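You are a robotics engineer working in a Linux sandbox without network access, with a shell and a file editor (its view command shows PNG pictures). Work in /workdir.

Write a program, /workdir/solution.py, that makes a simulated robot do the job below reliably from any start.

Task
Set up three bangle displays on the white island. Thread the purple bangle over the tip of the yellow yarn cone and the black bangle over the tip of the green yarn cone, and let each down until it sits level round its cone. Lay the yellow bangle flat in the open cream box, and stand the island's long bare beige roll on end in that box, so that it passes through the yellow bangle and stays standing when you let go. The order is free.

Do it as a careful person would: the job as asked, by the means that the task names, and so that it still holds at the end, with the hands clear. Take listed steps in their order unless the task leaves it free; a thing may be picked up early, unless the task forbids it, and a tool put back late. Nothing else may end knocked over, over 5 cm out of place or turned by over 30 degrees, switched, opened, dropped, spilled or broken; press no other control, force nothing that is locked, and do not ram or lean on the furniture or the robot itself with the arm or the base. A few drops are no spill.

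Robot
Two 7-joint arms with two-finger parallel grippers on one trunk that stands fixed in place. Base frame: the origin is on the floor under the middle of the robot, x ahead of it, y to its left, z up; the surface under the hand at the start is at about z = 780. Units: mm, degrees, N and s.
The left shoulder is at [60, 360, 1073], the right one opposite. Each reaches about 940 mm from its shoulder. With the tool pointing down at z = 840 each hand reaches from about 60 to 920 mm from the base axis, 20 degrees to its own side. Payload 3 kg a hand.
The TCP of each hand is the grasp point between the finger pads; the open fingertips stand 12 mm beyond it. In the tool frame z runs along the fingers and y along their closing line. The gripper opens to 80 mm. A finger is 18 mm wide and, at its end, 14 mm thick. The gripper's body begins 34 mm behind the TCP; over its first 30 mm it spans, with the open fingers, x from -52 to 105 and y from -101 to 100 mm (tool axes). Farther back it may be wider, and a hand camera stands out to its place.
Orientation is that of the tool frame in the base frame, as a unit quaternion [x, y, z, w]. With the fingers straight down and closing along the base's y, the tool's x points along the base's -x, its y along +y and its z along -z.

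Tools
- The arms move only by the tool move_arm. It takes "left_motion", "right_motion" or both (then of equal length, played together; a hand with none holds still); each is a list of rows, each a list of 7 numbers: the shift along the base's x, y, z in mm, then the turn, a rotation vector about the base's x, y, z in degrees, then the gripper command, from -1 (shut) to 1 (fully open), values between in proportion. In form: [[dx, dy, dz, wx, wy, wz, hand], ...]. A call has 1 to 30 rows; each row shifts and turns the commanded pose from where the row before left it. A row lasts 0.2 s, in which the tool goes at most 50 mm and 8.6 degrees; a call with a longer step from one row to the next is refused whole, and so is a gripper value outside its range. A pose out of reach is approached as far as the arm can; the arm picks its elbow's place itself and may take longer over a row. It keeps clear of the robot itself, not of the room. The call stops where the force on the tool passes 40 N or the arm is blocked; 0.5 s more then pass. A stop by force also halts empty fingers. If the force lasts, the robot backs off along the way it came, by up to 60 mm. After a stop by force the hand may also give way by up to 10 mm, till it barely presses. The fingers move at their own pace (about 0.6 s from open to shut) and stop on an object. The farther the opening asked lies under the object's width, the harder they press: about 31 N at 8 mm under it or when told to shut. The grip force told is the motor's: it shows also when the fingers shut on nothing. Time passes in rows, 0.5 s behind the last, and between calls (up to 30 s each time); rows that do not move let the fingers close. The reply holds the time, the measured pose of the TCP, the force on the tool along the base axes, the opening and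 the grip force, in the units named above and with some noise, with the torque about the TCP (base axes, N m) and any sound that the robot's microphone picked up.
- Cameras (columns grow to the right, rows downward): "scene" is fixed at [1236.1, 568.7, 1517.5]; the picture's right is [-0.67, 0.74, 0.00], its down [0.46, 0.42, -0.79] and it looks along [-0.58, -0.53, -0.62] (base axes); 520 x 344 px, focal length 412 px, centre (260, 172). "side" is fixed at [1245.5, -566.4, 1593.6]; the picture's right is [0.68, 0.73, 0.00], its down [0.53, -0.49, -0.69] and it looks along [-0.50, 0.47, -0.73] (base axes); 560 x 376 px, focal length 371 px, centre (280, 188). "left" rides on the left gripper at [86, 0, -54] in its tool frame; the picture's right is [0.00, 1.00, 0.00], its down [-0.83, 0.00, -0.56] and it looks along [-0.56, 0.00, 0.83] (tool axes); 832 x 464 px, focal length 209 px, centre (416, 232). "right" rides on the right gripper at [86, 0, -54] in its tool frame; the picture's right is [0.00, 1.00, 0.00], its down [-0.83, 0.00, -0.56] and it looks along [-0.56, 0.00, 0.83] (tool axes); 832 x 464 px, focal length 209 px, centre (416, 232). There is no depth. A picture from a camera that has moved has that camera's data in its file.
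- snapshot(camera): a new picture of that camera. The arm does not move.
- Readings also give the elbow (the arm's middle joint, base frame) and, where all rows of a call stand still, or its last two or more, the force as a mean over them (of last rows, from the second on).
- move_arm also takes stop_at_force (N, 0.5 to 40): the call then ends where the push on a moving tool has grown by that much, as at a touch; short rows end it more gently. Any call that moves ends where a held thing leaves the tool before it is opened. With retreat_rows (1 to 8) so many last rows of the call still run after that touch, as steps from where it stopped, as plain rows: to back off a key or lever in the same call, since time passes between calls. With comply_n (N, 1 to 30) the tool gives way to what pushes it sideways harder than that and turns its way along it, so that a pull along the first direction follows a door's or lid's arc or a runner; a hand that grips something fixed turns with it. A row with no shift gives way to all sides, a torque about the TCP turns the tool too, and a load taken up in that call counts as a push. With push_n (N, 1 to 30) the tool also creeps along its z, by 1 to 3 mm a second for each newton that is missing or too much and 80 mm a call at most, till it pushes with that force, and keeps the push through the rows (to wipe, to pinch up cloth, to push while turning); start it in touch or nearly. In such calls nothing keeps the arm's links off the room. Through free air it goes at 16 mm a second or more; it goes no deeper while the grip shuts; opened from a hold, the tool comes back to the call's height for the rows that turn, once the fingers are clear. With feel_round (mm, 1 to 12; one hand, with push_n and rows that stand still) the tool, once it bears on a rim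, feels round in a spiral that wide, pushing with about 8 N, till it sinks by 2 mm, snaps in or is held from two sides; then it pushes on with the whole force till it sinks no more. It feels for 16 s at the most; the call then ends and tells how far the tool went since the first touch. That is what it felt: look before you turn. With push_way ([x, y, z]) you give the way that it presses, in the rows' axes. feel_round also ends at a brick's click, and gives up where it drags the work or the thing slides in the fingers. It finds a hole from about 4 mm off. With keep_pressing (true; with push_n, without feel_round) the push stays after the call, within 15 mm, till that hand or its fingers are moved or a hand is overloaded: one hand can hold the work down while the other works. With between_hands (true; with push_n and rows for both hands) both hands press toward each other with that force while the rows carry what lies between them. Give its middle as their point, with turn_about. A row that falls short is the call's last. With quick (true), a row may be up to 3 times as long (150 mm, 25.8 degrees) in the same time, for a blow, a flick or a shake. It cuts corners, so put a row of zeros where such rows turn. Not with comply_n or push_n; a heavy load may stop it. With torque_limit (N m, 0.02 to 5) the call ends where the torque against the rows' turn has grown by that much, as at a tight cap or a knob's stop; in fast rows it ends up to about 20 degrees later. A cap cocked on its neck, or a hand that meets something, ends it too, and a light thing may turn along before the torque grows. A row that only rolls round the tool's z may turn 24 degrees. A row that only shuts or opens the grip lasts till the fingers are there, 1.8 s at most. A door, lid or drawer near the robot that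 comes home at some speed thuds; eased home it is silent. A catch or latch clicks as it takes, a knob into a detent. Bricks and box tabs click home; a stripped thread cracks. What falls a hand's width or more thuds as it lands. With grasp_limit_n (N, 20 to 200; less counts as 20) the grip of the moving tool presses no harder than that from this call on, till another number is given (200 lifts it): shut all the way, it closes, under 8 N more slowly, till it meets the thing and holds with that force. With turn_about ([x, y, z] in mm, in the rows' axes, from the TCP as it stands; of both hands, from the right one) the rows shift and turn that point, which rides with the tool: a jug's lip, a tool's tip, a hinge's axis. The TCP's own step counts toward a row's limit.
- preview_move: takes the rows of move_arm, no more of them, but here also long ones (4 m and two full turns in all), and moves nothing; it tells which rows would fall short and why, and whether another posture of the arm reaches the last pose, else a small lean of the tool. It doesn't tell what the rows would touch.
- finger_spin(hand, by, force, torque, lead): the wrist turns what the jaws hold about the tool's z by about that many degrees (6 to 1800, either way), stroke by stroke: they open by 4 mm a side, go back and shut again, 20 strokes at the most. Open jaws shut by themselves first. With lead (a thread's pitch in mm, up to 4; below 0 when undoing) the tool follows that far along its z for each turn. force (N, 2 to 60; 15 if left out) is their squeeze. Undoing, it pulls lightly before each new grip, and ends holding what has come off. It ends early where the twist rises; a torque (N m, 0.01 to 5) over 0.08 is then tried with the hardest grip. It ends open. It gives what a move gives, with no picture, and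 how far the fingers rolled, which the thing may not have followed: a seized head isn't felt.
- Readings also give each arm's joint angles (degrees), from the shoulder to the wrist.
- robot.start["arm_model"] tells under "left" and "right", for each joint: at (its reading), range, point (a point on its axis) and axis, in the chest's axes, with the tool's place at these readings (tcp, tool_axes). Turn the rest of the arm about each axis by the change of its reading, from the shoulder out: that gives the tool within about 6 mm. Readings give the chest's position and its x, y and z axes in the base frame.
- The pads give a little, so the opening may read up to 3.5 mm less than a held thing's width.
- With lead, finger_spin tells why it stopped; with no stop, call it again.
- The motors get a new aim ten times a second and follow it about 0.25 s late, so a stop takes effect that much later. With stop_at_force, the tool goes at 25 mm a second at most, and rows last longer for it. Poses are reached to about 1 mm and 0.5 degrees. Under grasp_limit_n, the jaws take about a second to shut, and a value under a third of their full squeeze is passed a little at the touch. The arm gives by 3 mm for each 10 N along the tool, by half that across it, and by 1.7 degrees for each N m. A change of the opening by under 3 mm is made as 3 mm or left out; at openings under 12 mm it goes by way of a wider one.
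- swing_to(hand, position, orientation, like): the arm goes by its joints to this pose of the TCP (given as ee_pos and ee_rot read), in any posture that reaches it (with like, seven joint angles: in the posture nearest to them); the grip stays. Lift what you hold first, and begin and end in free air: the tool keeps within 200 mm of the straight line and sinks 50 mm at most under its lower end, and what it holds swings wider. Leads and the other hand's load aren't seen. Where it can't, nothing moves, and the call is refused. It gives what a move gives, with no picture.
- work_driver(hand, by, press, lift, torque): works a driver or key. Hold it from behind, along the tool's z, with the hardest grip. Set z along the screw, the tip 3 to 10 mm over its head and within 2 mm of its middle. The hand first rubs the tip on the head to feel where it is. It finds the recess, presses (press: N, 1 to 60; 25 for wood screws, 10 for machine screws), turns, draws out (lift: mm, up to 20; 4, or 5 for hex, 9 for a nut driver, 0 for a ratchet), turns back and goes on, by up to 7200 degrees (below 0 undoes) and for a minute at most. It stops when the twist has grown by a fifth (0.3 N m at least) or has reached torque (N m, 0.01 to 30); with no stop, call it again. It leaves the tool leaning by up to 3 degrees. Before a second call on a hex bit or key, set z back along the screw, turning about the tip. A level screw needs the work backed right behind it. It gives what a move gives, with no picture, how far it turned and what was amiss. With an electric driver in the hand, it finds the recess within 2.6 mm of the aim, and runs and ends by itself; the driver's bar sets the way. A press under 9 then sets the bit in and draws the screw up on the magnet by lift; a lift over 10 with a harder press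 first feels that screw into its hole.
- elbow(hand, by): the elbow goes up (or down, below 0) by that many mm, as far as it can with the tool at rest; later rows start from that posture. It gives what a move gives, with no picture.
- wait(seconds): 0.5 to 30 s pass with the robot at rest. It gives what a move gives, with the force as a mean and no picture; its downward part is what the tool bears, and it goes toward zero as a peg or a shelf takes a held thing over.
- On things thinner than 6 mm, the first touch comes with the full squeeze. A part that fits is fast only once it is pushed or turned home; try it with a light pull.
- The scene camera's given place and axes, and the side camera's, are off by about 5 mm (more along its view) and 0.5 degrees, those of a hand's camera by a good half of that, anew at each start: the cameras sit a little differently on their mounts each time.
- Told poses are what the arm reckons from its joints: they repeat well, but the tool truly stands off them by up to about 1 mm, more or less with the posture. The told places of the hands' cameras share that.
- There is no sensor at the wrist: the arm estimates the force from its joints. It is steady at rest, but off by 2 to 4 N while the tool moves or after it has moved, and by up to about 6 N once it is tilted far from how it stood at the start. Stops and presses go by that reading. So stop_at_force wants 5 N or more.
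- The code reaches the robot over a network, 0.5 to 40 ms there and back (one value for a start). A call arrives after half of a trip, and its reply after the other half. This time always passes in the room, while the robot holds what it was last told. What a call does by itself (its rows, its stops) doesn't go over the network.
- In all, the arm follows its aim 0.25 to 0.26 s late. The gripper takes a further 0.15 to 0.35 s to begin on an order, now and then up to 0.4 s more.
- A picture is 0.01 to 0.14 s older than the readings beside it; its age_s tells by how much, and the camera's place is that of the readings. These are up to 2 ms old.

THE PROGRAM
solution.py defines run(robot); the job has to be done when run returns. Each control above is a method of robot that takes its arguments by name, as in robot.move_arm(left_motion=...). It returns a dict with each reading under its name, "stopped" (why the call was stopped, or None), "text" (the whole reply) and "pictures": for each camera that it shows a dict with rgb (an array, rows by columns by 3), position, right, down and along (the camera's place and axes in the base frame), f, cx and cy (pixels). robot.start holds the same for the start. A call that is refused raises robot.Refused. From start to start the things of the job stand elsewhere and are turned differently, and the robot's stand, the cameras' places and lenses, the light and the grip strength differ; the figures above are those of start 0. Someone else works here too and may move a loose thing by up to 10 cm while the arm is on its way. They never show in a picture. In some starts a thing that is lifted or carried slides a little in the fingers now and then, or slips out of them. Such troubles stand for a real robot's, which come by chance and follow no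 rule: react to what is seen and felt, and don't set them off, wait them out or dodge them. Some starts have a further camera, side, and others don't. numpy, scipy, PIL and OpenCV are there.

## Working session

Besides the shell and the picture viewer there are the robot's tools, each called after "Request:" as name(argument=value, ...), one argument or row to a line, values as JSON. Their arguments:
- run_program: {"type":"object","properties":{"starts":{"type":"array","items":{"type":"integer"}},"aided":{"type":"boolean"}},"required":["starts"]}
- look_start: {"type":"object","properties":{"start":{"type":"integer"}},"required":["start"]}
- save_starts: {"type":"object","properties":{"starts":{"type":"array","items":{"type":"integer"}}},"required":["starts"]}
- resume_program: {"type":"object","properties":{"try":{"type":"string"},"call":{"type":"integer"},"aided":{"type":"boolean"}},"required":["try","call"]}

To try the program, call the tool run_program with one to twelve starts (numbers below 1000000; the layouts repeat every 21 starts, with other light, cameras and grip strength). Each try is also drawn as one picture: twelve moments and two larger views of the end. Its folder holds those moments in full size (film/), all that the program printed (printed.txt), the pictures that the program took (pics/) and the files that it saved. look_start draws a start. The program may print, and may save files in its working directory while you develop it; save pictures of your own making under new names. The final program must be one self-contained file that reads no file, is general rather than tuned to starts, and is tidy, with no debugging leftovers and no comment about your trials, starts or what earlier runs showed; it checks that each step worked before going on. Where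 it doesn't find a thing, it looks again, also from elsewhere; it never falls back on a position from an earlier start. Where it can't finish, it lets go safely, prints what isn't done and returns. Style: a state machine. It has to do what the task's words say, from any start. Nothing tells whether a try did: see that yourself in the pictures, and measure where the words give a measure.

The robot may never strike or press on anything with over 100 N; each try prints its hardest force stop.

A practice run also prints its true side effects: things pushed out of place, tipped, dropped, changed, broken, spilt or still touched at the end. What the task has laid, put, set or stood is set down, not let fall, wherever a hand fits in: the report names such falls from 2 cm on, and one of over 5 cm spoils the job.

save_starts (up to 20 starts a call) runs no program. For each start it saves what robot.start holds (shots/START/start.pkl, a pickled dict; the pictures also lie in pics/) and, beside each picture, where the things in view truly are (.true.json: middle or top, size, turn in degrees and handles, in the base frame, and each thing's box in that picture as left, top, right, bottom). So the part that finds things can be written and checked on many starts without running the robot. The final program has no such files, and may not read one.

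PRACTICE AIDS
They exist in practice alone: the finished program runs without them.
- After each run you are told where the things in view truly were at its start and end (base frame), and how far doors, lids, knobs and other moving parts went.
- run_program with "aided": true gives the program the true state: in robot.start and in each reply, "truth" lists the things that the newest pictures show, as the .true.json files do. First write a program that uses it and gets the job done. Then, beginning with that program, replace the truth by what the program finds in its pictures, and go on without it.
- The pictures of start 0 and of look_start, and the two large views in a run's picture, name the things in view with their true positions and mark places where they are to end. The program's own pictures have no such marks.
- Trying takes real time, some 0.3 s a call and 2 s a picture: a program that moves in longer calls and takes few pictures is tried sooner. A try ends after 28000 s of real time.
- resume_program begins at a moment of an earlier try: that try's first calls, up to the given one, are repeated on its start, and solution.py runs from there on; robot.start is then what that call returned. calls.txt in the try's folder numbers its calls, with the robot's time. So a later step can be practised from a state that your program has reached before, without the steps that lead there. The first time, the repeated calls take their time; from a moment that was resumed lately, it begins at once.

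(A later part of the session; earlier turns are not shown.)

```bash
cd /workdir && sed -n 1,420p solution.py
```

```text
"""Sets up three bangle displays on the island.

The things are found with the two hand cameras, by fitting their outlines to
colour edges.  Grips and paths are chosen with a model of the arms, the things
and whatever else stands on the island.  A state machine (class Job) does the
steps, checks each one, and goes back to looking when a check fails.

Units are mm, N and degrees; a pose is a 4 x 4 matrix in the base frame.
"""
import itertools
from collections import Counter, namedtuple

import cv2
import numpy as np
from scipy import ndimage, optimize
from scipy.spatial.transform import Rotation

TABLE = 780.0
UP = np.array([0.0, 0.0, 1.0])
OPEN = 80.0


# --------------------------------------------------------------------------
# Geometry
# --------------------------------------------------------------------------

def unit(v):
    v = np.asarray(v, float)
    return v / np.maximum(np.linalg.norm(v, axis=-1, keepdims=True), 1e-9)


def heading(yaw):
    return np.array([np.cos(np.radians(yaw)), np.sin(np.radians(yaw)), 0.0])


def turn(axis, degrees):
    return Rotation.from_rotvec(unit(axis) * degrees, degrees=True).as_matrix()


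def bend(start, end):
    """The least rotation that takes one direction to another."""
    return turn(np.cross(start, end), np.degrees(np.arccos(np.clip(start @ end, -1, 1))))


def pose_of(position, rotation=None):
    pose = np.eye(4)
    pose[:3, 3] = position
    if rotation is not None:
        pose[:3, :3] = rotation
    return pose


def shifted(pose, shift):
    return pose_of(pose[:3, 3] + shift, pose[:3, :3])


def to_world(pose, points):
    return points @ pose[:3, :3].T + pose[:3, 3]


def to_local(pose, points):
    return (points - pose[:3, 3]) @ pose[:3, :3]


def tool_rotation(yaw, tilt):
    """Fingers raised by tilt from straight down towards yaw, the camera ahead of them."""
    out = heading(yaw)
    sin, cos = np.sin(np.radians(tilt)), np.cos(np.radians(tilt))
    x, z = cos * out + sin * UP, sin * out - cos * UP
    return np.column_stack([x, np.cross(z, x), z])


def lean(pose):
    """Angle between a pose's z axis and the vertical line."""
    return np.degrees(np.arccos(min(1.0, abs(pose[2, 2]))))


def apart(a, b):
    """Distance of two poses, seen from above."""
    return np.linalg.norm(a[:2, 3] - b[:2, 3])


def differ(a, b, shift, angle):
    """Whether two poses differ by more than a shift, or their z axes by more than an angle."""
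    return (np.linalg.norm(a[:3, 3] - b[:3, 3]) > shift
            or abs(a[:3, 2] @ b[:3, 2]) < np.cos(np.radians(angle)))


def ramp(x, zero, one):
    return np.clip((x - zero) / (one - zero), 0, 1)


def corners(xs, ys, zs):
    return np.array(list(itertools.product(xs, ys, zs)), float)


def circle(radius, z, count=36):
    angle = np.linspace(0, 2 * np.pi, count, endpoint=False)
    return np.column_stack([radius * np.cos(angle), radius * np.sin(angle), np.full(count, z)])


def outside_by(*excess):
    """Signed distance to a solid, from how far a point exceeds each of its bounds."""
    return (np.sqrt(sum(np.maximum(e, 0) ** 2 for e in excess))
            + np.minimum(np.maximum.reduce(excess), 0))


# --------------------------------------------------------------------------
# The things
# --------------------------------------------------------------------------

class Shape:
    """A rigid shape in its own frame.

    points span its outline, which may seem off by its slack; holes are the rims of a bore,
    and veils are colours that may lie over it.  A portable shape has balls (x, y, z, radius)
    that fill it.  distance is signed; bulk is the same with hollows filled.  turns and
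    sight_height tell in which yaws and at which height to search for it, and nudges are
    shifts along its straight sides.
    """

    holes = veils = nudges = ()
    balls = np.zeros((0, 4))
    turns = (0,)
    slack = 1.2

    @property
    def portable(self):
        return len(self.balls) > 0

    @property
    def size(self):
        return np.linalg.norm(self.points, axis=1).max() + 5

    def resting(self, x, y, yaw=0.0):
        return pose_of([x, y, TABLE], turn(UP, yaw))

    def bulk(self, points):
        return self.distance(points)


class Bangle(Shape):
    RADIUS, BORE, HALF = 38.0, 31.5, 8.0
    points = np.vstack([circle(r, z) for r, z in ((36.8, -8), (37.8, -2), (37.8, 2), (36.8, 8))])
    holes = (circle(BORE, -7), circle(BORE, 7))
    balls = np.column_stack([circle(33, 0, 20), np.full(20, 9.0)])
    sight_height = HALF

    def resting(self, x, y, yaw=0.0):
        return pose_of([x, y, TABLE + self.HALF])

    def distance(self, p):
        rho = np.hypot(p[..., 0], p[..., 1])
        return outside_by(np.maximum(rho - self.RADIUS, self.BORE - rho),
                          np.abs(p[..., 2]) - self.HALF)


class Cone(Shape):
    FOOT, SHOULDER, YARN, TIP, HEIGHT = 39.5, 27.2, 114.0, 13.0, 135.0
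    SEAT = 97.0                 # height of the middle of a bangle that sits on it
    points = np.vstack([circle(FOOT, 2), circle(SHOULDER, YARN)])
    size = HEIGHT
    veils = ("purple", "black")
    sight_height = 60.0

    def distance(self, p):
        rho, z = np.hypot(p[..., 0], p[..., 1]), p[..., 2]
        radius = np.interp(z, [0, self.YARN], [self.FOOT, self.SHOULDER])
        return np.minimum(outside_by(rho - radius, z - self.YARN),
                          outside_by(rho - self.TIP, z - self.HEIGHT))


class Box(Shape):
    HALF, HEIGHT, WALL = 55.0, 45.0, 4.0
    points = corners((-HALF, HALF), (-HALF, HALF), (0, HEIGHT))
    turns = range(0, 90, 10)
    nudges = [20 * heading(yaw) for yaw in range(0, 360, 90)]
    slack = 3.0                 # bright light washes out the rim
    sight_height = 2.0

    def bulk(self, p):
        return outside_by(np.abs(p[..., 0]) - self.HALF, np.abs(p[..., 1]) - self.HALF,
                          p[..., 2] - self.HEIGHT)

    def distance(self, p):
        inner = self.HALF - self.WALL
        cavity = np.minimum(inner - np.abs(p[..., :2]).max(-1), p[..., 2] - self.WALL)
        return np.maximum(self.bulk(p), cavity)


class Roll(Shape):
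    RADIUS, HALF = 21.0, 135.0
    points = np.vstack([circle(21.0, z) for z in np.linspace(-HALF, HALF, 10)])
    balls = np.array([[0, 0, z, 23] for z in np.linspace(-120, 120, 13)])
    turns = range(0, 180, 6)
    nudges = [length * UP for length in (-84, -56, -28, 28, 56, 84)]
    sight_height = RADIUS

    def resting(self, x, y, yaw=0.0):
        return pose_of([x, y, TABLE + self.RADIUS], turn(UP, yaw) @ turn([0, 1, 0], 90))

    def distance(self, p):
        return outside_by(np.hypot(p[..., 0], p[..., 1]) - self.RADIUS,
                          np.abs(p[..., 2]) - self.HALF)


class Thing:
    def __init__(self, name, colour, shape):
        self.name = name
        self.colour = colour
        self.shape = shape
        self.pose = None

    @property
    def place(self):
        return self.pose[:3, 3]

    def distance(self, points):
        return self.shape.distance(to_local(self.pose, points))

    def bulk(self, points):
        return self.shape.bulk(to_local(self.pose, points))


# --------------------------------------------------------------------------
# Seeing
# --------------------------------------------------------------------------

PAD_MIDDLES = np.array([[3.0, -43.95, 0.0], [3.0, 43.95, 0.0]])   # open pads, tool frame
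FREE = np.eye(6)                        # freedoms of a fit: rows of (shift, turn)
SLIDE = FREE[[0, 1, 5]]


class Fit(namedtuple("Fit", "pose support seen")):
    """A fitted pose, the share of its outline points that lie on edges, and their number."""

    SURE, ENOUGH = 0.56, 24

    @property
    def sound(self):
        return self.support > self.SURE and self.seen >= self.ENOUGH

    def beats(self, other):
        return self.support > other.support + 0.12


def colour_cast(pictures):
    """The tint of a camera, from the bright and unclipped parts of its pictures."""
    pixels = np.vstack([p["rgb"][::4, ::4].reshape(-1, 3) for p in pictures]).astype(float)
    pixels = pixels[pixels.max(1) < 250]
    pixels = pixels[pixels.mean(1) > np.median(pixels.mean(1))]
    return np.median(pixels / pixels.mean(1, keepdims=True), 0)


def colour_maps(rgb, cast):
    """For each colour, how much of it (0 to 1) every pixel shows."""
    image = rgb / cast
    image = (image / np.percentile(image[::4, ::4].mean(2), 80)).astype(np.float32)
    hue, sat, val = cv2.split(cv2.cvtColor(cv2.GaussianBlur(image, (0, 0), 0.6), cv2.COLOR_RGB2HSV))

    def near(middle, full, none):
        return ramp(np.abs((hue - middle + 180) % 360 - 180), none, full)

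    return {
        "yellow": near(48, 8, 16) * ramp(sat, 0.12, 0.65),
        "gold": near(48, 8, 16) * np.minimum(ramp(sat, 0.12, 0.65), ramp(sat * val, 0.11, 0.39)),
        "purple": near(267, 22, 40) * ramp(sat, 0.04, 0.42),
        "green": near(92, 22, 36) * ramp(sat, 0.08, 0.55),
        "brown": near(20, 10, 18) * ramp(sat, 0.05, 0.45),
        "black": ramp(val, 0.7, 0.25) * ramp(sat * val, 0.13, 0.07),
        "cream": near(42, 14, 26) * ramp(sat, 0.04, 0.2) * ramp(sat, 0.55, 0.36),
        "bare": ramp(sat, 0.13, 0.09) * ramp(val, 0.38, 0.46),
        "light": val,
    }


def gripper_parts(opening):
    """Convex pieces of the gripper that its own camera sees, as points in the tool frame."""
    parts = [corners((-21, 20), (-104, 104), (-36, -100))]
    for side in (-1, 1):
        def block(half, near, far, z):
            return corners((-half, half), side * (opening / 2 + np.array([near, far])), (z,))
        parts += [np.vstack([block(9, 0, 15, 13), block(9.5, 0, 16, -5)]),
                  np.vstack([block(9.5, 8, 16, -5), block(11, 18, 28, -24)]),
                  np.vstack([block(11, 14, 28, -20), block(11, 10, 28, -42)])]
    return parts


def camera_pose(picture):
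    return pose_of(picture["position"], np.column_stack([picture[k] for k in ("right", "down", "along")]))


class View:
    """A picture with its camera's pose.  Where it shows the robot, it is not clear."""

    def __init__(self, picture, cast, camera, balls, solids=()):
        self.camera = camera
        self.focal = picture["f"]
        self.middle = np.array([picture["cx"], picture["cy"]]) - 0.5
        self.maps = colour_maps(picture["rgb"], cast)
        cubes = [ball[:3] + 0.9 * ball[3] * corners(*[(-1, 1)] * 3) for ball in balls]
        self.clear = 1 - self.cover([*solids, *cubes], 2).astype(np.float32)
        self.clear[[0, 1, -2, -1]] = self.clear[:, [0, 1, -2, -1]] = 0

    def project(self, points):
        local = to_local(self.camera, points)
        depth = np.maximum(local[..., 2], 1e-3)
        return self.middle + self.focal * local[..., :2] / depth[..., None], depth

    @staticmethod
    def sample(image, pixels):
        return ndimage.map_coordinates(image, [pixels[..., 1], pixels[..., 0]], order=1)

    def cover(self, solids, grow):
        """Mask of the convex solids, each given by its points."""
        mask = np.zeros(self.maps["light"].shape, np.uint8)
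        for points in solids:
            pixels, depth = self.project(points)
            if (depth > 8).sum() > 2:
                cv2.fillConvexPoly(mask, cv2.convexHull(pixels[depth > 8].round().astype(np.int32)), 1)
        return cv2.dilate(mask, np.ones((2 * grow + 1, 2 * grow + 1), np.uint8))

    def filling(self, thing, pose, others):
        """By how much a thing's own colour prevails in the pixels that it would cover in a pose."""
        hidden = self.cover([to_world(other.pose, other.shape.points) for other in others], 1)
        inside = self.cover([to_world(pose, thing.shape.points)], 0) > hidden
        return np.sum(self.clear[inside] * (self.maps[thing.colour][inside] - 0.4))


def camera_mount(pictures, cast, told):
    """A hand camera's pose in the tool frame, from where the open pads lie in its pictures."""
    light = np.max([colour_maps(p["rgb"], cast)["light"] for p in pictures], 0)
    dark = cv2.morphologyEx((light < 0.45).astype(np.uint8), cv2.MORPH_OPEN, np.ones((5, 5), np.uint8))
    _, _, stats, middles = cv2.connectedComponentsWithStats(dark)
    middles = middles[1:][stats[1:, cv2.CC_STAT_AREA] > 600]
    focal, middle = pictures[0]["f"], np.array([pictures[0]["cx"], pictures[0]["cy"]]) - 0.5

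    def mount(x):
        return told @ pose_of(x[:3], Rotation.from_rotvec(x[3:], degrees=True).as_matrix())

    def pixels(x):
        pads = to_local(mount(x), PAD_MIDDLES)
        return middle + focal * pads[:, :2] / pads[:, 2:]

    gaps = np.linalg.norm(pixels(np.zeros(6))[:, None] - middles, axis=2)
    if not len(middles) or gaps.min(1).max() > 35:
        return told
    found, spread = middles[gaps.argmin(1)], np.array([2, 2, 4, 0.3, 0.3, 0.3])
    return mount(optimize.least_squares(
        lambda x: np.r_[(pixels(x) - found).ravel() / 0.4, x / spread], np.zeros(6)).x)


def hull_samples(view, points):
    """Points along the outline of a convex solid, and its outward normals in the picture."""
    pixels, depth = view.project(points)
    points, pixels = points[depth > 8], pixels[depth > 8]
    if len(points) < 3:
        return np.zeros((0, 3)), np.zeros((0, 2))
    start = cv2.convexHull(pixels.astype(np.float32), returnPoints=False)[:, 0]
    end = np.roll(start, -1)
    along = pixels[end] - pixels[start]
    run = np.r_[0, np.cumsum(np.minimum(np.linalg.norm(along, axis=1), 300))]
    marks = np.linspace(0, run[-1], int(np.clip(run[-1] / 3, 24, 160)), endpoint=False)
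    edge = np.searchsorted(run, marks, "right") - 1
    share = ((marks - run[edge]) / np.maximum(np.diff(run)[edge], 1e-6))[:, None]
    return (points[start][edge] * (1 - share) + points[end][edge] * share,
            unit(along[edge][:, ::-1] * [1, -1]))


def outline(view, thing, pose, others):
    """The part of a thing's outline that the view can show.

    That leaves out what is hidden, and what lies before something of the same colour.
    A bore counts only from afar: from near by, its glossy wall mirrors what lies behind it.
    """
    eye, shape = view.camera[:3, 3], thing.shape
    points, normals = hull_samples(view, to_world(pose, shape.points))
    for rim in shape.holes if np.linalg.norm(eye - pose[:3, 3]) > 220 else ():
        edge, inward = hull_samples(view, to_world(pose, rim))
        rays = edge[:, None] + unit(eye - edge)[:, None] * np.arange(-40, 41, 2)[:, None]
        through = shape.distance(to_local(pose, rays)).min(1, initial=0) > -1
        points, normals = np.vstack([points, edge[through]]), np.vstack([normals, -inward[through]])
    pixels = view.project(points)[0]
    keep = view.sample(view.clear, pixels) > 0.99
    for colour in shape.veils:
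        keep &= view.sample(view.maps[colour], pixels + normals) < 0.5
    length = np.linalg.norm(eye - points, axis=1, keepdims=True)
    way = (eye - points) / length
    for other in others:
        size = other.shape.size
        nearest = np.sum((other.place - points) * way, 1, keepdims=True)
        if np.linalg.norm(points + nearest * way - other.place, axis=1).min(initial=size) < size:
            start = -np.inf if other.colour == thing.colour else 3
            steps = np.clip(nearest + np.linspace(-size, size, 48), start, length)
            keep &= other.distance(points[:, None] + way[:, None] * steps[..., None]).min(1) > 0.7
    return points[keep], normals[keep]


def find_edges(view, colour, pixels, normals, reach):
    """Offset along each normal of the place where the colour ends, and that edge's strength."""
    steps = np.arange(-np.ceil(reach) - 2, np.ceil(reach) + 2.1, 0.5)
    lines = pixels[:, None] + steps[:, None] * normals[:, None]
    profile = view.sample(view.maps[colour], lines)
    fall = ndimage.correlate1d(profile, np.array([1, 2, 2, 1, 0, -1, -2, -2, -1]) / 6, axis=1)
    fall *= ndimage.minimum_filter1d(view.sample(view.clear, lines), 5, axis=1) > 0.99
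    best = (fall * np.exp(-0.5 * (steps / reach) ** 2))[:, 4:-4].argmax(1) + 4
    before, peak, after = (fall[np.arange(len(best)), best + k] for k in (-1, 0, 1))
    fine = np.clip(0.5 * (after - before) / np.maximum(2 * peak - before - after, 1e-6), -1, 1)
    return steps[best] + 0.5 * fine, peak


def fit(thing, pose, freedom, views, others, reach=10.0):
    """Moves a pose within its freedom till the thing's outline lies on its colour's edges."""
    scale = np.array([1, 1, 1, 0.02, 0.02, 0.02])
    freedom = freedom * scale
    for span in np.r_[reach, np.geomspace(reach, 1.5, 6), 0]:
        rows, misses, weights, hits = [], [], [], []
        for view in views:
            points, normals = outline(view, thing, pose, others)
            if len(points) < 6:
```

```bash
cd /workdir && sed -n 420,1000p solution.py
```

```text
            if len(points) < 6:
                continue
            pixels, depth = view.project(points)
            per_mm = view.focal / np.median(depth)
            width = 1.5 + max(span, 1.5) * per_mm
            miss, strength = find_edges(view, thing.colour, pixels, normals, width)
            slope = np.column_stack([view.focal * normals,
                                     -np.sum(normals * (pixels - view.middle), 1)])
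            slope = slope / depth[:, None] @ view.camera[:3, :3].T
            rows.append(np.hstack([slope, np.cross(points - pose[:3, 3], slope)]) @ freedom.T)
            misses.append(miss)
            stretch = 1 + np.sum((pixels - view.middle) ** 2, 1) / view.focal ** 2
            weights.append(ramp(strength, 0.1, 0.3) / (stretch + (miss / (0.4 * width)) ** 2) ** 2)
            hits.append((strength > 0.16) & (np.abs(miss) < stretch + thing.shape.slack * per_mm))
        if not rows:
            return Fit(pose, 0.0, 0)
        if span:
            rows, weights = np.vstack(rows), np.concatenate(weights)
            step = np.linalg.solve(rows.T * weights @ rows + 0.3 * np.eye(len(freedom)),
                                   rows.T * weights @ np.concatenate(misses)) @ freedom
            pose = pose_of(pose[:3, 3] + step[:3],
                           Rotation.from_rotvec(step[3:]).as_matrix() @ pose[:3, :3])
    hits = np.concatenate(hits)
    return Fit(pose, hits.mean(), len(hits))


def held_fit(thing, pose, tool, views, others, deadband):
    """Fits a thing that is held, which may have slid in the fingers or pivoted about their line.

    The roll's sides show most of that; a slide along its length is believed only where its
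    end shows it plainly.  A bangle's tilt is believed only beyond the deadband.
    """
    slides, pivot = np.hstack([tool[:3, :3].T, np.zeros((3, 3))]), np.r_[0, 0, 0, tool[:3, 1]]
    if isinstance(thing.shape, Roll):
        freedom = np.vstack([slides[2], pivot, slides[0]])
        by_sides = fit(thing, pose, freedom[:2], views, others, 18)
        by_end = fit(thing, by_sides.pose, freedom, views, others, 18)
        return by_end if by_end.beats(by_sides) else by_sides
    slid = fit(thing, pose, slides, views, others, 10)
    tilted = fit(thing, slid.pose, np.vstack([slides, pivot]), views, others, 3)
    return tilted if differ(tilted.pose, pose, np.inf, deadband) else slid


def proposals(thing, views, count, raised=0.0):
    """The most likely resting poses of a thing, from a top view of its colour."""
    cell, shape = 4.0, thing.shape
    grid = np.stack(np.meshgrid(np.arange(330, 1120, cell), np.arange(-780, 720, cell),
                                TABLE + shape.sight_height + raised, indexing="ij"), -1)[:, :, 0]
    total, weight = 0, 1e-3
    for view in views:
        pixels, depth = view.project(grid)
        shown = view.sample(view.clear, pixels) / np.maximum(depth / 300, 0.5)
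        for colour in shape.veils:
            shown *= 1 - view.sample(view.maps[colour], pixels)
        total, weight = total + shown * view.sample(view.maps[thing.colour], pixels), weight + shown
    top = (total / weight).astype(np.float32)
    span = np.arange(-160, 161, cell)
    patch = np.stack(np.meshgrid(span, span, TABLE + shape.sight_height, indexing="ij"), -1)[:, :, 0]
    scores = []
    for yaw in shape.turns:
        gap = shape.distance(to_local(shape.resting(0, 0, yaw), patch))
        inside, around = gap < 0, (gap > 8) & (gap < 22)
        scores.append(cv2.filter2D(top, -1, inside / inside.sum() - around / around.sum()))
    score, turns = np.max(scores, 0), np.argmax(scores, 0)
    peaks = np.argwhere((score == ndimage.maximum_filter(score, 13)) & (score > 0.1))
    peaks = sorted(map(tuple, peaks), key=lambda peak: -score[peak])[:count]
    return [shifted(shape.resting(*grid[peak][:2], shape.turns[turns[peak]]), raised * UP)
            for peak in peaks]


class Clutter:
    """The space that other things may fill: what no view shows to be empty."""

    CELL, TALL = 10.0, 170.0
    LOW = np.array([480.0, -850.0, TABLE + 8])
    SIZE = (72, 160, 45)

    def __init__(self, views, far_views, things):
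        cells = self.LOW + self.CELL * np.moveaxis(np.indices(self.SIZE), 0, -1)
        empty, filled = np.zeros(self.SIZE, bool), np.zeros(self.SIZE, int)
        for view in views + far_views:
            known = view.cover([to_world(t.pose, t.shape.points * 1.08) for t in things], 3)
            doubt = np.ones((7, 7) if view in far_views else (3, 3), np.uint8)
            bare = cv2.erode((view.maps["bare"] > 0.5).astype(np.uint8), doubt)
            verdict = (view.clear * np.where(bare, 1, 2 - 2 * known)).astype(np.uint8)
            column, row = np.moveaxis(view.project(cells)[0].round().clip(0, 9999).astype(int), -1, 0)
            seen = verdict[row.clip(0, len(verdict) - 1), column.clip(0, verdict.shape[1] - 1)]
            empty |= seen == 1
            filled += seen == 2
        solid = (filled >= 2) & ~empty
        for thing in things:
            solid[solid] = thing.bulk(cells[solid]) > 12
        self.solid = self.supported(solid)
        self.field = self.CELL * (ndimage.distance_transform_edt(~self.solid) - 0.5
                                  - ndimage.distance_transform_edt(self.solid))

    def supported(self, solid):
        """Keeps what stands on the island.

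        Bright metal passes for empty, so tall things are taken to go on upwards, and
        loose parts above them count too.
        """
        labels, _ = ndimage.label(solid, np.ones((3, 3, 3)))
        standing = solid & np.isin(labels, labels[3:, :, 0])
        high = standing & (np.arange(self.SIZE[2]) * self.CELL > self.TALL)
        footprint = (standing & np.isin(labels, labels[high])).any(2)
        above = ndimage.binary_dilation(footprint, iterations=2)[..., None]
        return standing | (solid & above) | np.logical_or.accumulate(high, axis=2)

    def bulk(self, points):
        index = (points - self.LOW) / self.CELL
        inside = np.clip(index, 0, np.array(self.SIZE) - 1)
        gap = ndimage.map_coordinates(self.field, np.moveaxis(inside, -1, 0), order=1)
        beyond = self.CELL * np.linalg.norm(index - inside, axis=-1)
        return np.where(beyond > 0, np.hypot(np.maximum(gap, 0), beyond), gap)


class Scene:
    """Where the things are, as far as the pictures have shown."""

    PLAIN = 0.78                # support at which a fit leaves no doubt

    def __init__(self):
        self.cones = [Thing(f"{colour} cone", colour, Cone()) for colour in ("yellow", "green")]
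        self.box = Thing("box", "cream", Box())
        self.roll = Thing("roll", "cream", Roll())
        self.bangles = [Thing(f"{name} bangle", colour, Bangle()) for name, colour in (
            ("purple", "purple"), ("black", "black"), ("yellow", "gold"), ("brown", "brown"))]
        self.things = [*self.cones, self.box, self.roll, *self.bangles]
        self.clutter = None
        self.leeway = 4.0       # by how much the clutter is taken to be smaller than it looks

    def known(self, but=None):
        return [thing for thing in self.things if thing.pose is not None and thing is not but]

    def seats(self, thing):
        """The poses in which a thing may rest in the box or on a cone."""
        if not thing.shape.portable:
            return []
        heights = {self.box: Box.WALL + thing.shape.HALF}
        if thing in self.bangles:
            heights.update(dict.fromkeys(self.cones, Cone.SEAT))
        return [pose_of(base.place + heights[base] * UP) for base in self.known() if base in heights]

    def settled(self, thing):
        """The resting pose that is nearest to a thing's last pose."""
        x, y, _ = thing.place
        if not thing.shape.portable:
            return thing.pose
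        if thing is self.roll and lean(thing.pose) > 45:
            return thing.shape.resting(x, y, np.degrees(np.arctan2(thing.pose[1, 2], thing.pose[0, 2])))
        heights = [seat[2, 3] for seat in self.seats(thing) if apart(seat, thing.pose) < 45]
        return pose_of([x, y, max(heights, default=TABLE + thing.shape.HALF)])

    def odd_poses(self, thing, views):
        """Poses from which to look for a bangle or the roll that leans on something."""
        if thing is self.roll:
            return [pose @ pose_of(0, turn([0, 1, 0], slope))
                    for pose in proposals(thing, views, 2, 25) for slope in (-14, 0, 14)]
        seeds = [(pose[:3, 3], slope) for raised, slope in ((16, 25), (28, 50), (31, 90))
                 for pose in proposals(thing, views, 2, raised)]
        seeds += [(seat[:3, 3] + 18 * UP, 30) for seat in self.seats(thing)]
        return [pose_of(place, turn(heading(yaw), slope))
                for place, slope in seeds for yaw in range(0, 360, 60)]

    def sound_fits(self, thing, poses, freedom, views):
        """The fits from these poses that are sound, and in which the thing cuts through nothing."""
        others = self.known(but=thing)

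        def possible(pose):
            middles = to_world(pose, thing.shape.balls[:, :3])
            return (to_world(pose, thing.shape.points)[:, 2].min() > TABLE - 8
                    and all(other.distance(middles).min(initial=0) > -4 for other in others))

        finds = [fit(thing, pose, freedom, views, others, 14) for pose in poses]
        finds = [found if found.sound or found.support < 0.3
                 else fit(thing, found.pose, freedom, views, others, 8) for found in finds]
        return [found for found in finds if found.sound and possible(found.pose)]

    def best_fit(self, thing, poses, freedom, views, around=None, within=0):
        """The best sound fit from those of the poses that lie within a distance of another, or None.

        Straight sides also fit where they are shifted along themselves, so a shifted fit
        takes its place if that is plainly better filled with the thing's colour.
        """
        poses = [pose for pose in poses if around is None or apart(pose, around) < within]
        best = max(self.sound_fits(thing, poses, freedom, views),
                   key=lambda found: found.support * found.seen ** 0.2, default=None)
        if not best or not thing.shape.nudges:
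            return best
        nudged = [shifted(best.pose, best.pose[:3, :3] @ nudge * [1, 1, 0]) for nudge in thing.shape.nudges]
        rivals = [rival for rival in self.sound_fits(thing, nudged, freedom, views)
                  if apart(rival.pose, best.pose) > 8 and not best.beats(rival)]
        fillings = [sum(view.filling(thing, found.pose, self.known(but=thing)) for view in views)
                    for found in (best, *rivals)]
        fillings[0] += 0.025 * abs(fillings[0])
        return [best, *rivals][np.argmax(fillings)]

    def search(self, thing, views, within):
        """The best fit of a thing at rest, no farther than within from where it was, or None."""
        poses = proposals(thing, views, 4) + self.seats(thing)
        return self.best_fit(thing, poses, SLIDE, views, thing.pose, within)

    def track(self, thing, views, within=170):
        """Looks for a thing where it was, then around there, then in odd poses.

        Returns its pose, or None.
        """
        found = thing.pose is not None and self.best_fit(thing, [self.settled(thing)], SLIDE, views)
        found = found or self.search(thing, views, within)
        if thing.shape.portable and not (found and found.support > self.PLAIN):
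            around, within = (found.pose, 50) if found else (thing.pose, within)
            poses = self.odd_poses(thing, views) + [pose for pose in (around, thing.pose) if pose is not None]
            odd = self.best_fit(thing, poses, FREE, views, around, within)
            if not found or odd and odd.beats(found) and differ(odd.pose, found.pose, 6, 5):
                found = odd
        return found and found.pose

    def survey(self, views, far_views):
        """Finds everything.  What is missed gets a second look, once the rest is known."""
        for thing in self.things:
            thing.pose = self.track(thing, views, np.inf)
        for thing in self.things:
            if thing.pose is None:
                thing.pose = self.track(thing, views)
        self.clutter = Clutter(views, far_views, self.known())

    def stays(self, thing, views):
        """Whether what shows of a thing, even if that is little, plainly lies where it should."""
        still = fit(thing, thing.pose, SLIDE, views, self.known(but=thing))
        plain = still.support > self.PLAIN and still.seen >= Fit.ENOUGH / 2
        return plain and apart(still.pose, thing.pose) < 8

    def notice_moves(self, views, but):
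        """Follows things that have plainly moved, and tells whether there were any."""
        moved = False
        for thing in [thing for thing in self.known() if thing not in but]:
            still = fit(thing, thing.pose, SLIDE, views, self.known(but=thing))
            gone = still.seen >= 2 * Fit.ENOUGH and still.support < 0.4
            found = gone and self.search(thing, views, 170)
            if found and found.support > self.PLAIN and apart(found.pose, thing.pose) > 15:
                thing.pose, moved = found.pose, True
        return moved


# --------------------------------------------------------------------------
# The arms
# --------------------------------------------------------------------------

class Setback(Exception):
    """A step did not go as planned."""


def balls_at(xs, ys, zs, radius):
    middles = corners(xs, ys, zs)
    return np.column_stack([middles, np.full(len(middles), radius)])


def hand_balls(opening):
    """Balls (x, y, z, radius) in the tool frame that fill the fingers, the hand and its camera."""
    fingers = [balls_at((-3.5, 3.5), (-opening / 2 - out, opening / 2 + out), (z,), 7.5)
               for out, z in ((7, 5.5), (7, -2), (13, -11), (19, -20), (19, -29))]
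    return np.vstack(fingers + [
        balls_at((-11, 11), np.linspace(-95, 95, 20), (-43,), 9),
        balls_at((0,), np.linspace(-82, 82, 9), (-58, -84), 23),
        balls_at((-42,), (-7, 7), (-55, -70), 12),
        balls_at((95,), (0,), (-65,), 23),
        balls_at((45, 65), (0,), (-83,), 12),
        balls_at((0,), (-62, 62), (-130,), 34),
        balls_at((0,), (0,), (-125, -165, -205, -225), 52)])


def placed(poses, balls):
    """The balls as they stand for each of the poses."""
    middles = balls[:, :3] @ np.swapaxes(poses[..., :3, :3], -1, -2) + poses[..., None, :3, 3]
    return np.concatenate([middles, np.broadcast_to(balls[:, 3:], middles[..., :1].shape)], -1)


class Chain:
    """Kinematics of one arm, for many postures (rows of joint angles) at once."""

    STRAIGHT_ELBOW = 30.0
    # Balls of the wrist and forearm: along the sixth axis, towards the elbow, radius.
    FOREARM = np.array([[0, 0, 66], [72, 0, 64], [75, 60, 58], [55, 130, 58],
                        [20, 200, 66], [0, 280, 70], [0, 380, 90]], float)

    def __init__(self, model, chest):
        self.rest = np.array(model["at"])
        self.low, self.high = np.array(model["range"], float).T
        self.low[3] = max(self.low[3], self.STRAIGHT_ELBOW)
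        self.points = to_world(chest, np.array(model["point"]))
        self.axes = unit(model["axis"]) @ chest[:3, :3].T
        tool = Rotation.from_matrix(np.transpose(model["tool_axes"])).as_matrix()
        self.tool = chest @ pose_of(model["tcp"], tool)

    def forward(self, joints):
        """Tool poses, and a point on each joint's axis with that axis."""
        angles = np.radians(joints - self.rest)[:, :, None, None]
        rotation, shift = np.tile(np.eye(3), (len(joints), 1, 1)), 0
        points, axes = [], []
        for j, (point, axis) in enumerate(zip(self.points, self.axes)):
            points.append(rotation @ point + shift)
            axes.append(rotation @ axis)
            cross = np.cross(np.eye(3), axis)
            rotation = rotation @ (np.eye(3) + np.sin(angles[:, j]) * cross
                                   + (1 - np.cos(angles[:, j])) * (cross @ cross))
            shift = points[-1] - rotation @ point
        poses = np.tile(np.eye(4), (len(joints), 1, 1))
        poses[:, :3, :3], poses[:, :3, 3] = rotation, shift
        return poses @ self.tool, np.stack(points, 1), np.stack(axes, 1)

    def solve(self, targets, joints, rounds, settle=0):
        """Postures near the given ones that reach the targets, and whether they do.

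        In the first settle rounds the joints also move away from their limits.
        """
        middle, half = (self.low + self.high) / 2, (self.high - self.low) / 2
        for count in range(rounds):
            poses, points, axes = self.forward(joints)
            twist = Rotation.from_matrix(targets[..., :3, :3] @ np.swapaxes(poses[:, :3, :3], 1, 2))
            error = np.hstack([targets[..., :3, 3] - poses[:, :3, 3], 200 * twist.as_rotvec()])
            across = np.concatenate([np.cross(axes, poses[:, None, :3, 3] - points), 200 * axes], 2)
            jacobian = np.swapaxes(across, 1, 2)
            wish = -0.3 * ((joints - middle) / half) ** 5
            wish[:, 2] -= 0.15 * np.radians(joints[:, 2])
            wish = wish[..., None] * (count < settle)
            step = wish + across @ np.linalg.solve(jacobian @ across + 100 * np.eye(6),
                                                   error[..., None] - jacobian @ wish)
            step = np.degrees(step[..., 0])
            step *= 25 / np.maximum(25, np.abs(step).max(1, keepdims=True))
            joints = np.clip(joints + step, self.low + 3, self.high - 3)
        return joints, np.linalg.norm(error, axis=1) < 1.0

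    def margin(self, joints):
        return np.minimum(joints - self.low, self.high - joints).min(-1)

    def balls(self, joints, carried):
        """Balls that fill the arm in each posture, after those that its tool carries."""
        poses, points, axes = self.forward(joints)
        wrist, back = points[:, 5, None], unit(points[:, 3] - points[:, 5])[:, None]
        middles = wrist + self.FOREARM[:, :1] * axes[:, 5, None] + self.FOREARM[:, 1:2] * back
        radii = np.broadcast_to(self.FOREARM[:, 2:], middles[..., :1].shape)
        return np.concatenate([placed(poses, carried), np.concatenate([middles, radii], 2)], 1)


class Arm:
    """One arm's moves.  Both arms share the dictionary of the newest readings."""

    def __init__(self, robot, side, readings):
        self.robot, self.side, self.readings = robot, side, readings
        self.sign = 1 if side == "left" else -1
        chest = pose_of(readings["chest position"], np.transpose(readings["chest axes"]))
        self.chain = Chain(readings["arm_model"][side], chest)
        self.asked = OPEN
        self.load = self.grip = self.in_hand = None
        self.cast = self.mount = None

    @property
    def pose(self):
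        return pose_of(self.readings[self.side + "_ee_pos"],
                       Rotation.from_quat(self.readings[self.side + "_ee_rot"]).as_matrix())

    @property
    def joints(self):
        return np.array(self.readings[self.side + "_joint angles"])

    @property
    def opening(self):
        return self.readings[self.side + "_gripper_width"]

    def carried(self):
        """Balls of the hand and of what it holds, in the tool frame."""
        balls = hand_balls(self.opening)
        if self.load:
            balls = np.vstack([placed(self.in_hand, self.load.shape.balls), balls])
        return balls

    def balls(self):
        return self.chain.balls(self.joints[None], hand_balls(self.opening))[0]

    def call(self, control, **arguments):
        """Runs a control and tells whether it ran to its end."""
        try:
            reply = getattr(self.robot, control)(**arguments)
        except self.robot.Refused as refusal:
            raise Setback(f"the {self.side} arm refused a move: {refusal}") from None
        self.readings.update(reply)
        return not reply["stopped"]

    def rows(self, step, count, **options):
        row = [*map(float, step), self.asked / (OPEN / 2) - 1]
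        return self.call("move_arm", **{self.side + "_motion": [row] * count}, **options)

    def rest(self):
        self.call("wait", seconds=0.5)

    def shoot(self):
        """A picture of the hand's camera, with the tool's pose and the opening."""
        self.rest()
        return self.robot.snapshot(camera=self.side)["pictures"][self.side], self.pose, self.opening

    def calibrate(self, shots):
        """Finds the camera's tint and mounting from shots with open fingers."""
        pictures = [picture for picture, _, _ in shots]
        self.cast = colour_cast(pictures)
        told = np.linalg.inv(shots[-1][1]) @ camera_pose(pictures[-1])
        self.mount = camera_mount(pictures, self.cast, told)

    def view(self, shot, other_balls):
        picture, tool, opening = shot
        parts = [to_world(tool, part) for part in gripper_parts(opening)]
        return View(picture, self.cast, tool @ self.mount, other_balls, parts)

    def reaches(self, pose):
        return self.chain.solve(pose[None], self.joints[None], 12)[1][0]

    def set_opening(self, opening):
        if opening != self.asked or abs(opening - self.opening) > 4:
            self.asked = opening
            self.rows(np.zeros(6), 3)

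    def check_hold(self):
        if self.load and not self.grip.holds(self.opening):
            raise Setback(f"the {self.load.name} is not in the {self.side} hand")

    def recheck_load(self):
        """Gives the fingers time to settle, and forgets a load that is gone."""
        self.rest()
        if self.load and not self.grip.holds(self.opening):
            self.load.pose = self.load = None

    def slide(self, target, pace=20.0, force=None):
        """Straight move, of pace mm a row at the most; tells whether nothing stopped it."""
        shift = target[:3, 3] - self.pose[:3, 3]
        twist = Rotation.from_matrix(target[:3, :3] @ self.pose[:3, :3].T).as_rotvec(degrees=True)
        count = int(np.clip(max(np.linalg.norm(shift) / pace, np.linalg.norm(twist) / 3) + 1, 1, 30))
        options = {"stop_at_force": force} if force else {}
        free = self.rows(np.r_[shift, twist] / count, count, **options)
        self.check_hold()
        return free

    def move(self, target, pace=20.0, force=None):
        """Straight move that has to arrive.  A first light stop may be noise, so it goes on once."""
        if not self.slide(target, pace, force) and force:
            self.slide(target, pace, force + 3)
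        if np.linalg.norm(target[:3, 3] - self.pose[:3, 3]) > 4:
            raise Setback(f"the {self.side} hand stopped short of its aim")

    def press_down(self, target):
        """Goes down towards a pose till a light push takes the hand no farther."""
        for _ in range(4):
            height = self.pose[2, 3]
            self.slide(target, 2, 5)
            if self.pose[2, 3] > height - 2.5:
                return

    def let_go(self):
        """Lowers the load where it is till it touches, and opens."""
        self.load.pose = self.load = None
        self.press_down(shifted(self.pose, (TABLE + 14 - self.pose[2, 3]) * UP))
        self.set_opening(self.grip.after)

    def draw_up(self):
        if self.pose[2, 3] < TABLE + 260:
            self.slide(shifted(self.pose, 110 * UP), force=10)

    def swing(self, path, target):
        """Follows the postures of a path in short legs, and ends at the target pose."""
        stops = [q for a, b in zip(path, path[1:])
                 for q in np.linspace(a, b, int(np.abs(b - a).max() / 60) + 2)[1:]]
        poses = self.chain.forward(np.array(stops))[0]
        poses[-1] = target
        for joints, pose in zip(stops, poses):
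            free = self.call("swing_to", hand=self.side, position=pose[:3, 3].tolist(),
                             orientation=Rotation.from_matrix(pose[:3, :3]).as_quat().tolist(),
                             like=joints.tolist())
            self.check_hold()
            if not free:
                raise Setback(f"the {self.side} arm was stopped on its way")


# --------------------------------------------------------------------------
# Planning
# --------------------------------------------------------------------------

class Grip(namedtuple("Grip", "in_hand before hold after widths come go deadband cost")):
    """A way to hold a thing.

    in_hand: the thing's pose in the tool frame; before, hold, after: the openings asked
    in turn; widths: what the opening reads while the thing is held; come, go: where
    (tool frame) the fingers come down beside the thing, and where they leave it to;
    deadband: a tilt in the fingers that is too small to measure.
    """

    def holds(self, opening):
        return self.widths[0] < opening < self.widths[1]


def outside_grip(tilt):
    """Across a bangle, which leaves its bore free.

    The fingers slide in from the side, on a slope that keeps their tips off the island.
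    """
    tool = pose_of([-4, 0, 8.8], tool_rotation(0, tilt))
    away = np.array([-1, 0, 0.25]) @ tool[:3, :3]
    return Grip(np.linalg.inv(tool), OPEN, 0.0, OPEN, (55, 79), 26 * away, 36 * away, 4, abs(tilt - 38) / 40)


def inside_grip(tilt):
    """Fingers spread in a bangle's bore, which lets it down between close walls."""
    tool = pose_of([-tilt / 10, 0, 8.5 + tilt / 12], tool_rotation(0, tilt))
    return Grip(np.linalg.inv(tool), 14.0, 48.0, 14.0, (22, 42), 0 * UP, 0 * UP, 10, tilt / 40)


def roll_grip(above_middle, camera_up, opening):
    """Across the roll, between its middle and the end that will be on top."""
    tool = pose_of([-1, 0, above_middle], tool_rotation(0, 90) @ turn(UP, 0 if camera_up else 180))
    cost = abs(above_middle - 30) / 100 + 0.2 * (opening < 70) + 0.3 * (not camera_up)
    return Grip(np.linalg.inv(tool), opening, 0.0, OPEN, (32, 50), 0 * UP, -80 * UP, 0, cost)


OUTSIDE_GRIPS = [outside_grip(tilt) for tilt in (24, 36, 46)]
INSIDE_GRIPS = [inside_grip(tilt) for tilt in (0, 12, 22, 32, 42)]
ROLL_GRIPS = [roll_grip(*choice) for choice in itertools.product((5, 30, 60), (True, False), (74, 56))]

# A route is a row of tool poses, which the arm enters at the first and then follows in
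# straight moves.  An option adds the postures along it and its cost.
Option = namedtuple("Option", "cost route joints")
WORK = 4                        # index of the pose at which the fingers close or open


def pick_route(tool, grip):
    beside = shifted(tool, tool[:3, :3] @ grip.come)
    return ([shifted(beside, height * UP) for height in (120, 80, 40, 0)]
            + [shifted(tool, height * UP) for height in (0, 55, 110)])


def place_route(tool, grip, hover):
    beside = shifted(tool, tool[:3, :3] @ grip.go)
    return ([shifted(tool, height * UP) for height in np.linspace(hover, 0, WORK + 1)]
            + [shifted(beside, height * UP) for height in (0, 50, 100)])


def reranked(options, further_cost):
    """The options with a further cost added to each, the cheapest first."""
    return sorted((option._replace(cost=option.cost + further_cost(option)) for option in options),
                  key=lambda option: option.cost)


def least_cost(options):
    return options[0].cost if options else np.inf


def carried_to(places, joints):
    """The options for setting a load down, ranked so that it is not swung far from a posture."""
    return reranked(places, lambda place: np.abs(place.joints[0] - joints).max() / 100)


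def spun(pose, step):
    """A round thing's pose, turned about its own axis in steps."""
    return [pose @ pose_of(0, turn(UP, angle)) for angle in range(0, 360, step)]


def flipped(pose):
    return pose @ pose_of(0, turn([1, 0, 0], 180))


def follow(before, now):
    """The least motion that takes a round thing from one pose to another."""
    axis = now[:3, 2] * np.sign(now[:3, 2] @ before[:3, 2])
    rotation = bend(before[:3, 2], axis)
    return pose_of(now[:3, 3] - rotation @ before[:3, 3], rotation)


class Planner:
    """Finds postures and paths of one arm that keep clear of everything else."""

    TRUNK, TRUNK_TOP = 190.0, 1150.0        # the robot's stand reaches to this x and z
    ROOMY = 30.0

    def __init__(self, arm, scene, but, other_balls, random):
```

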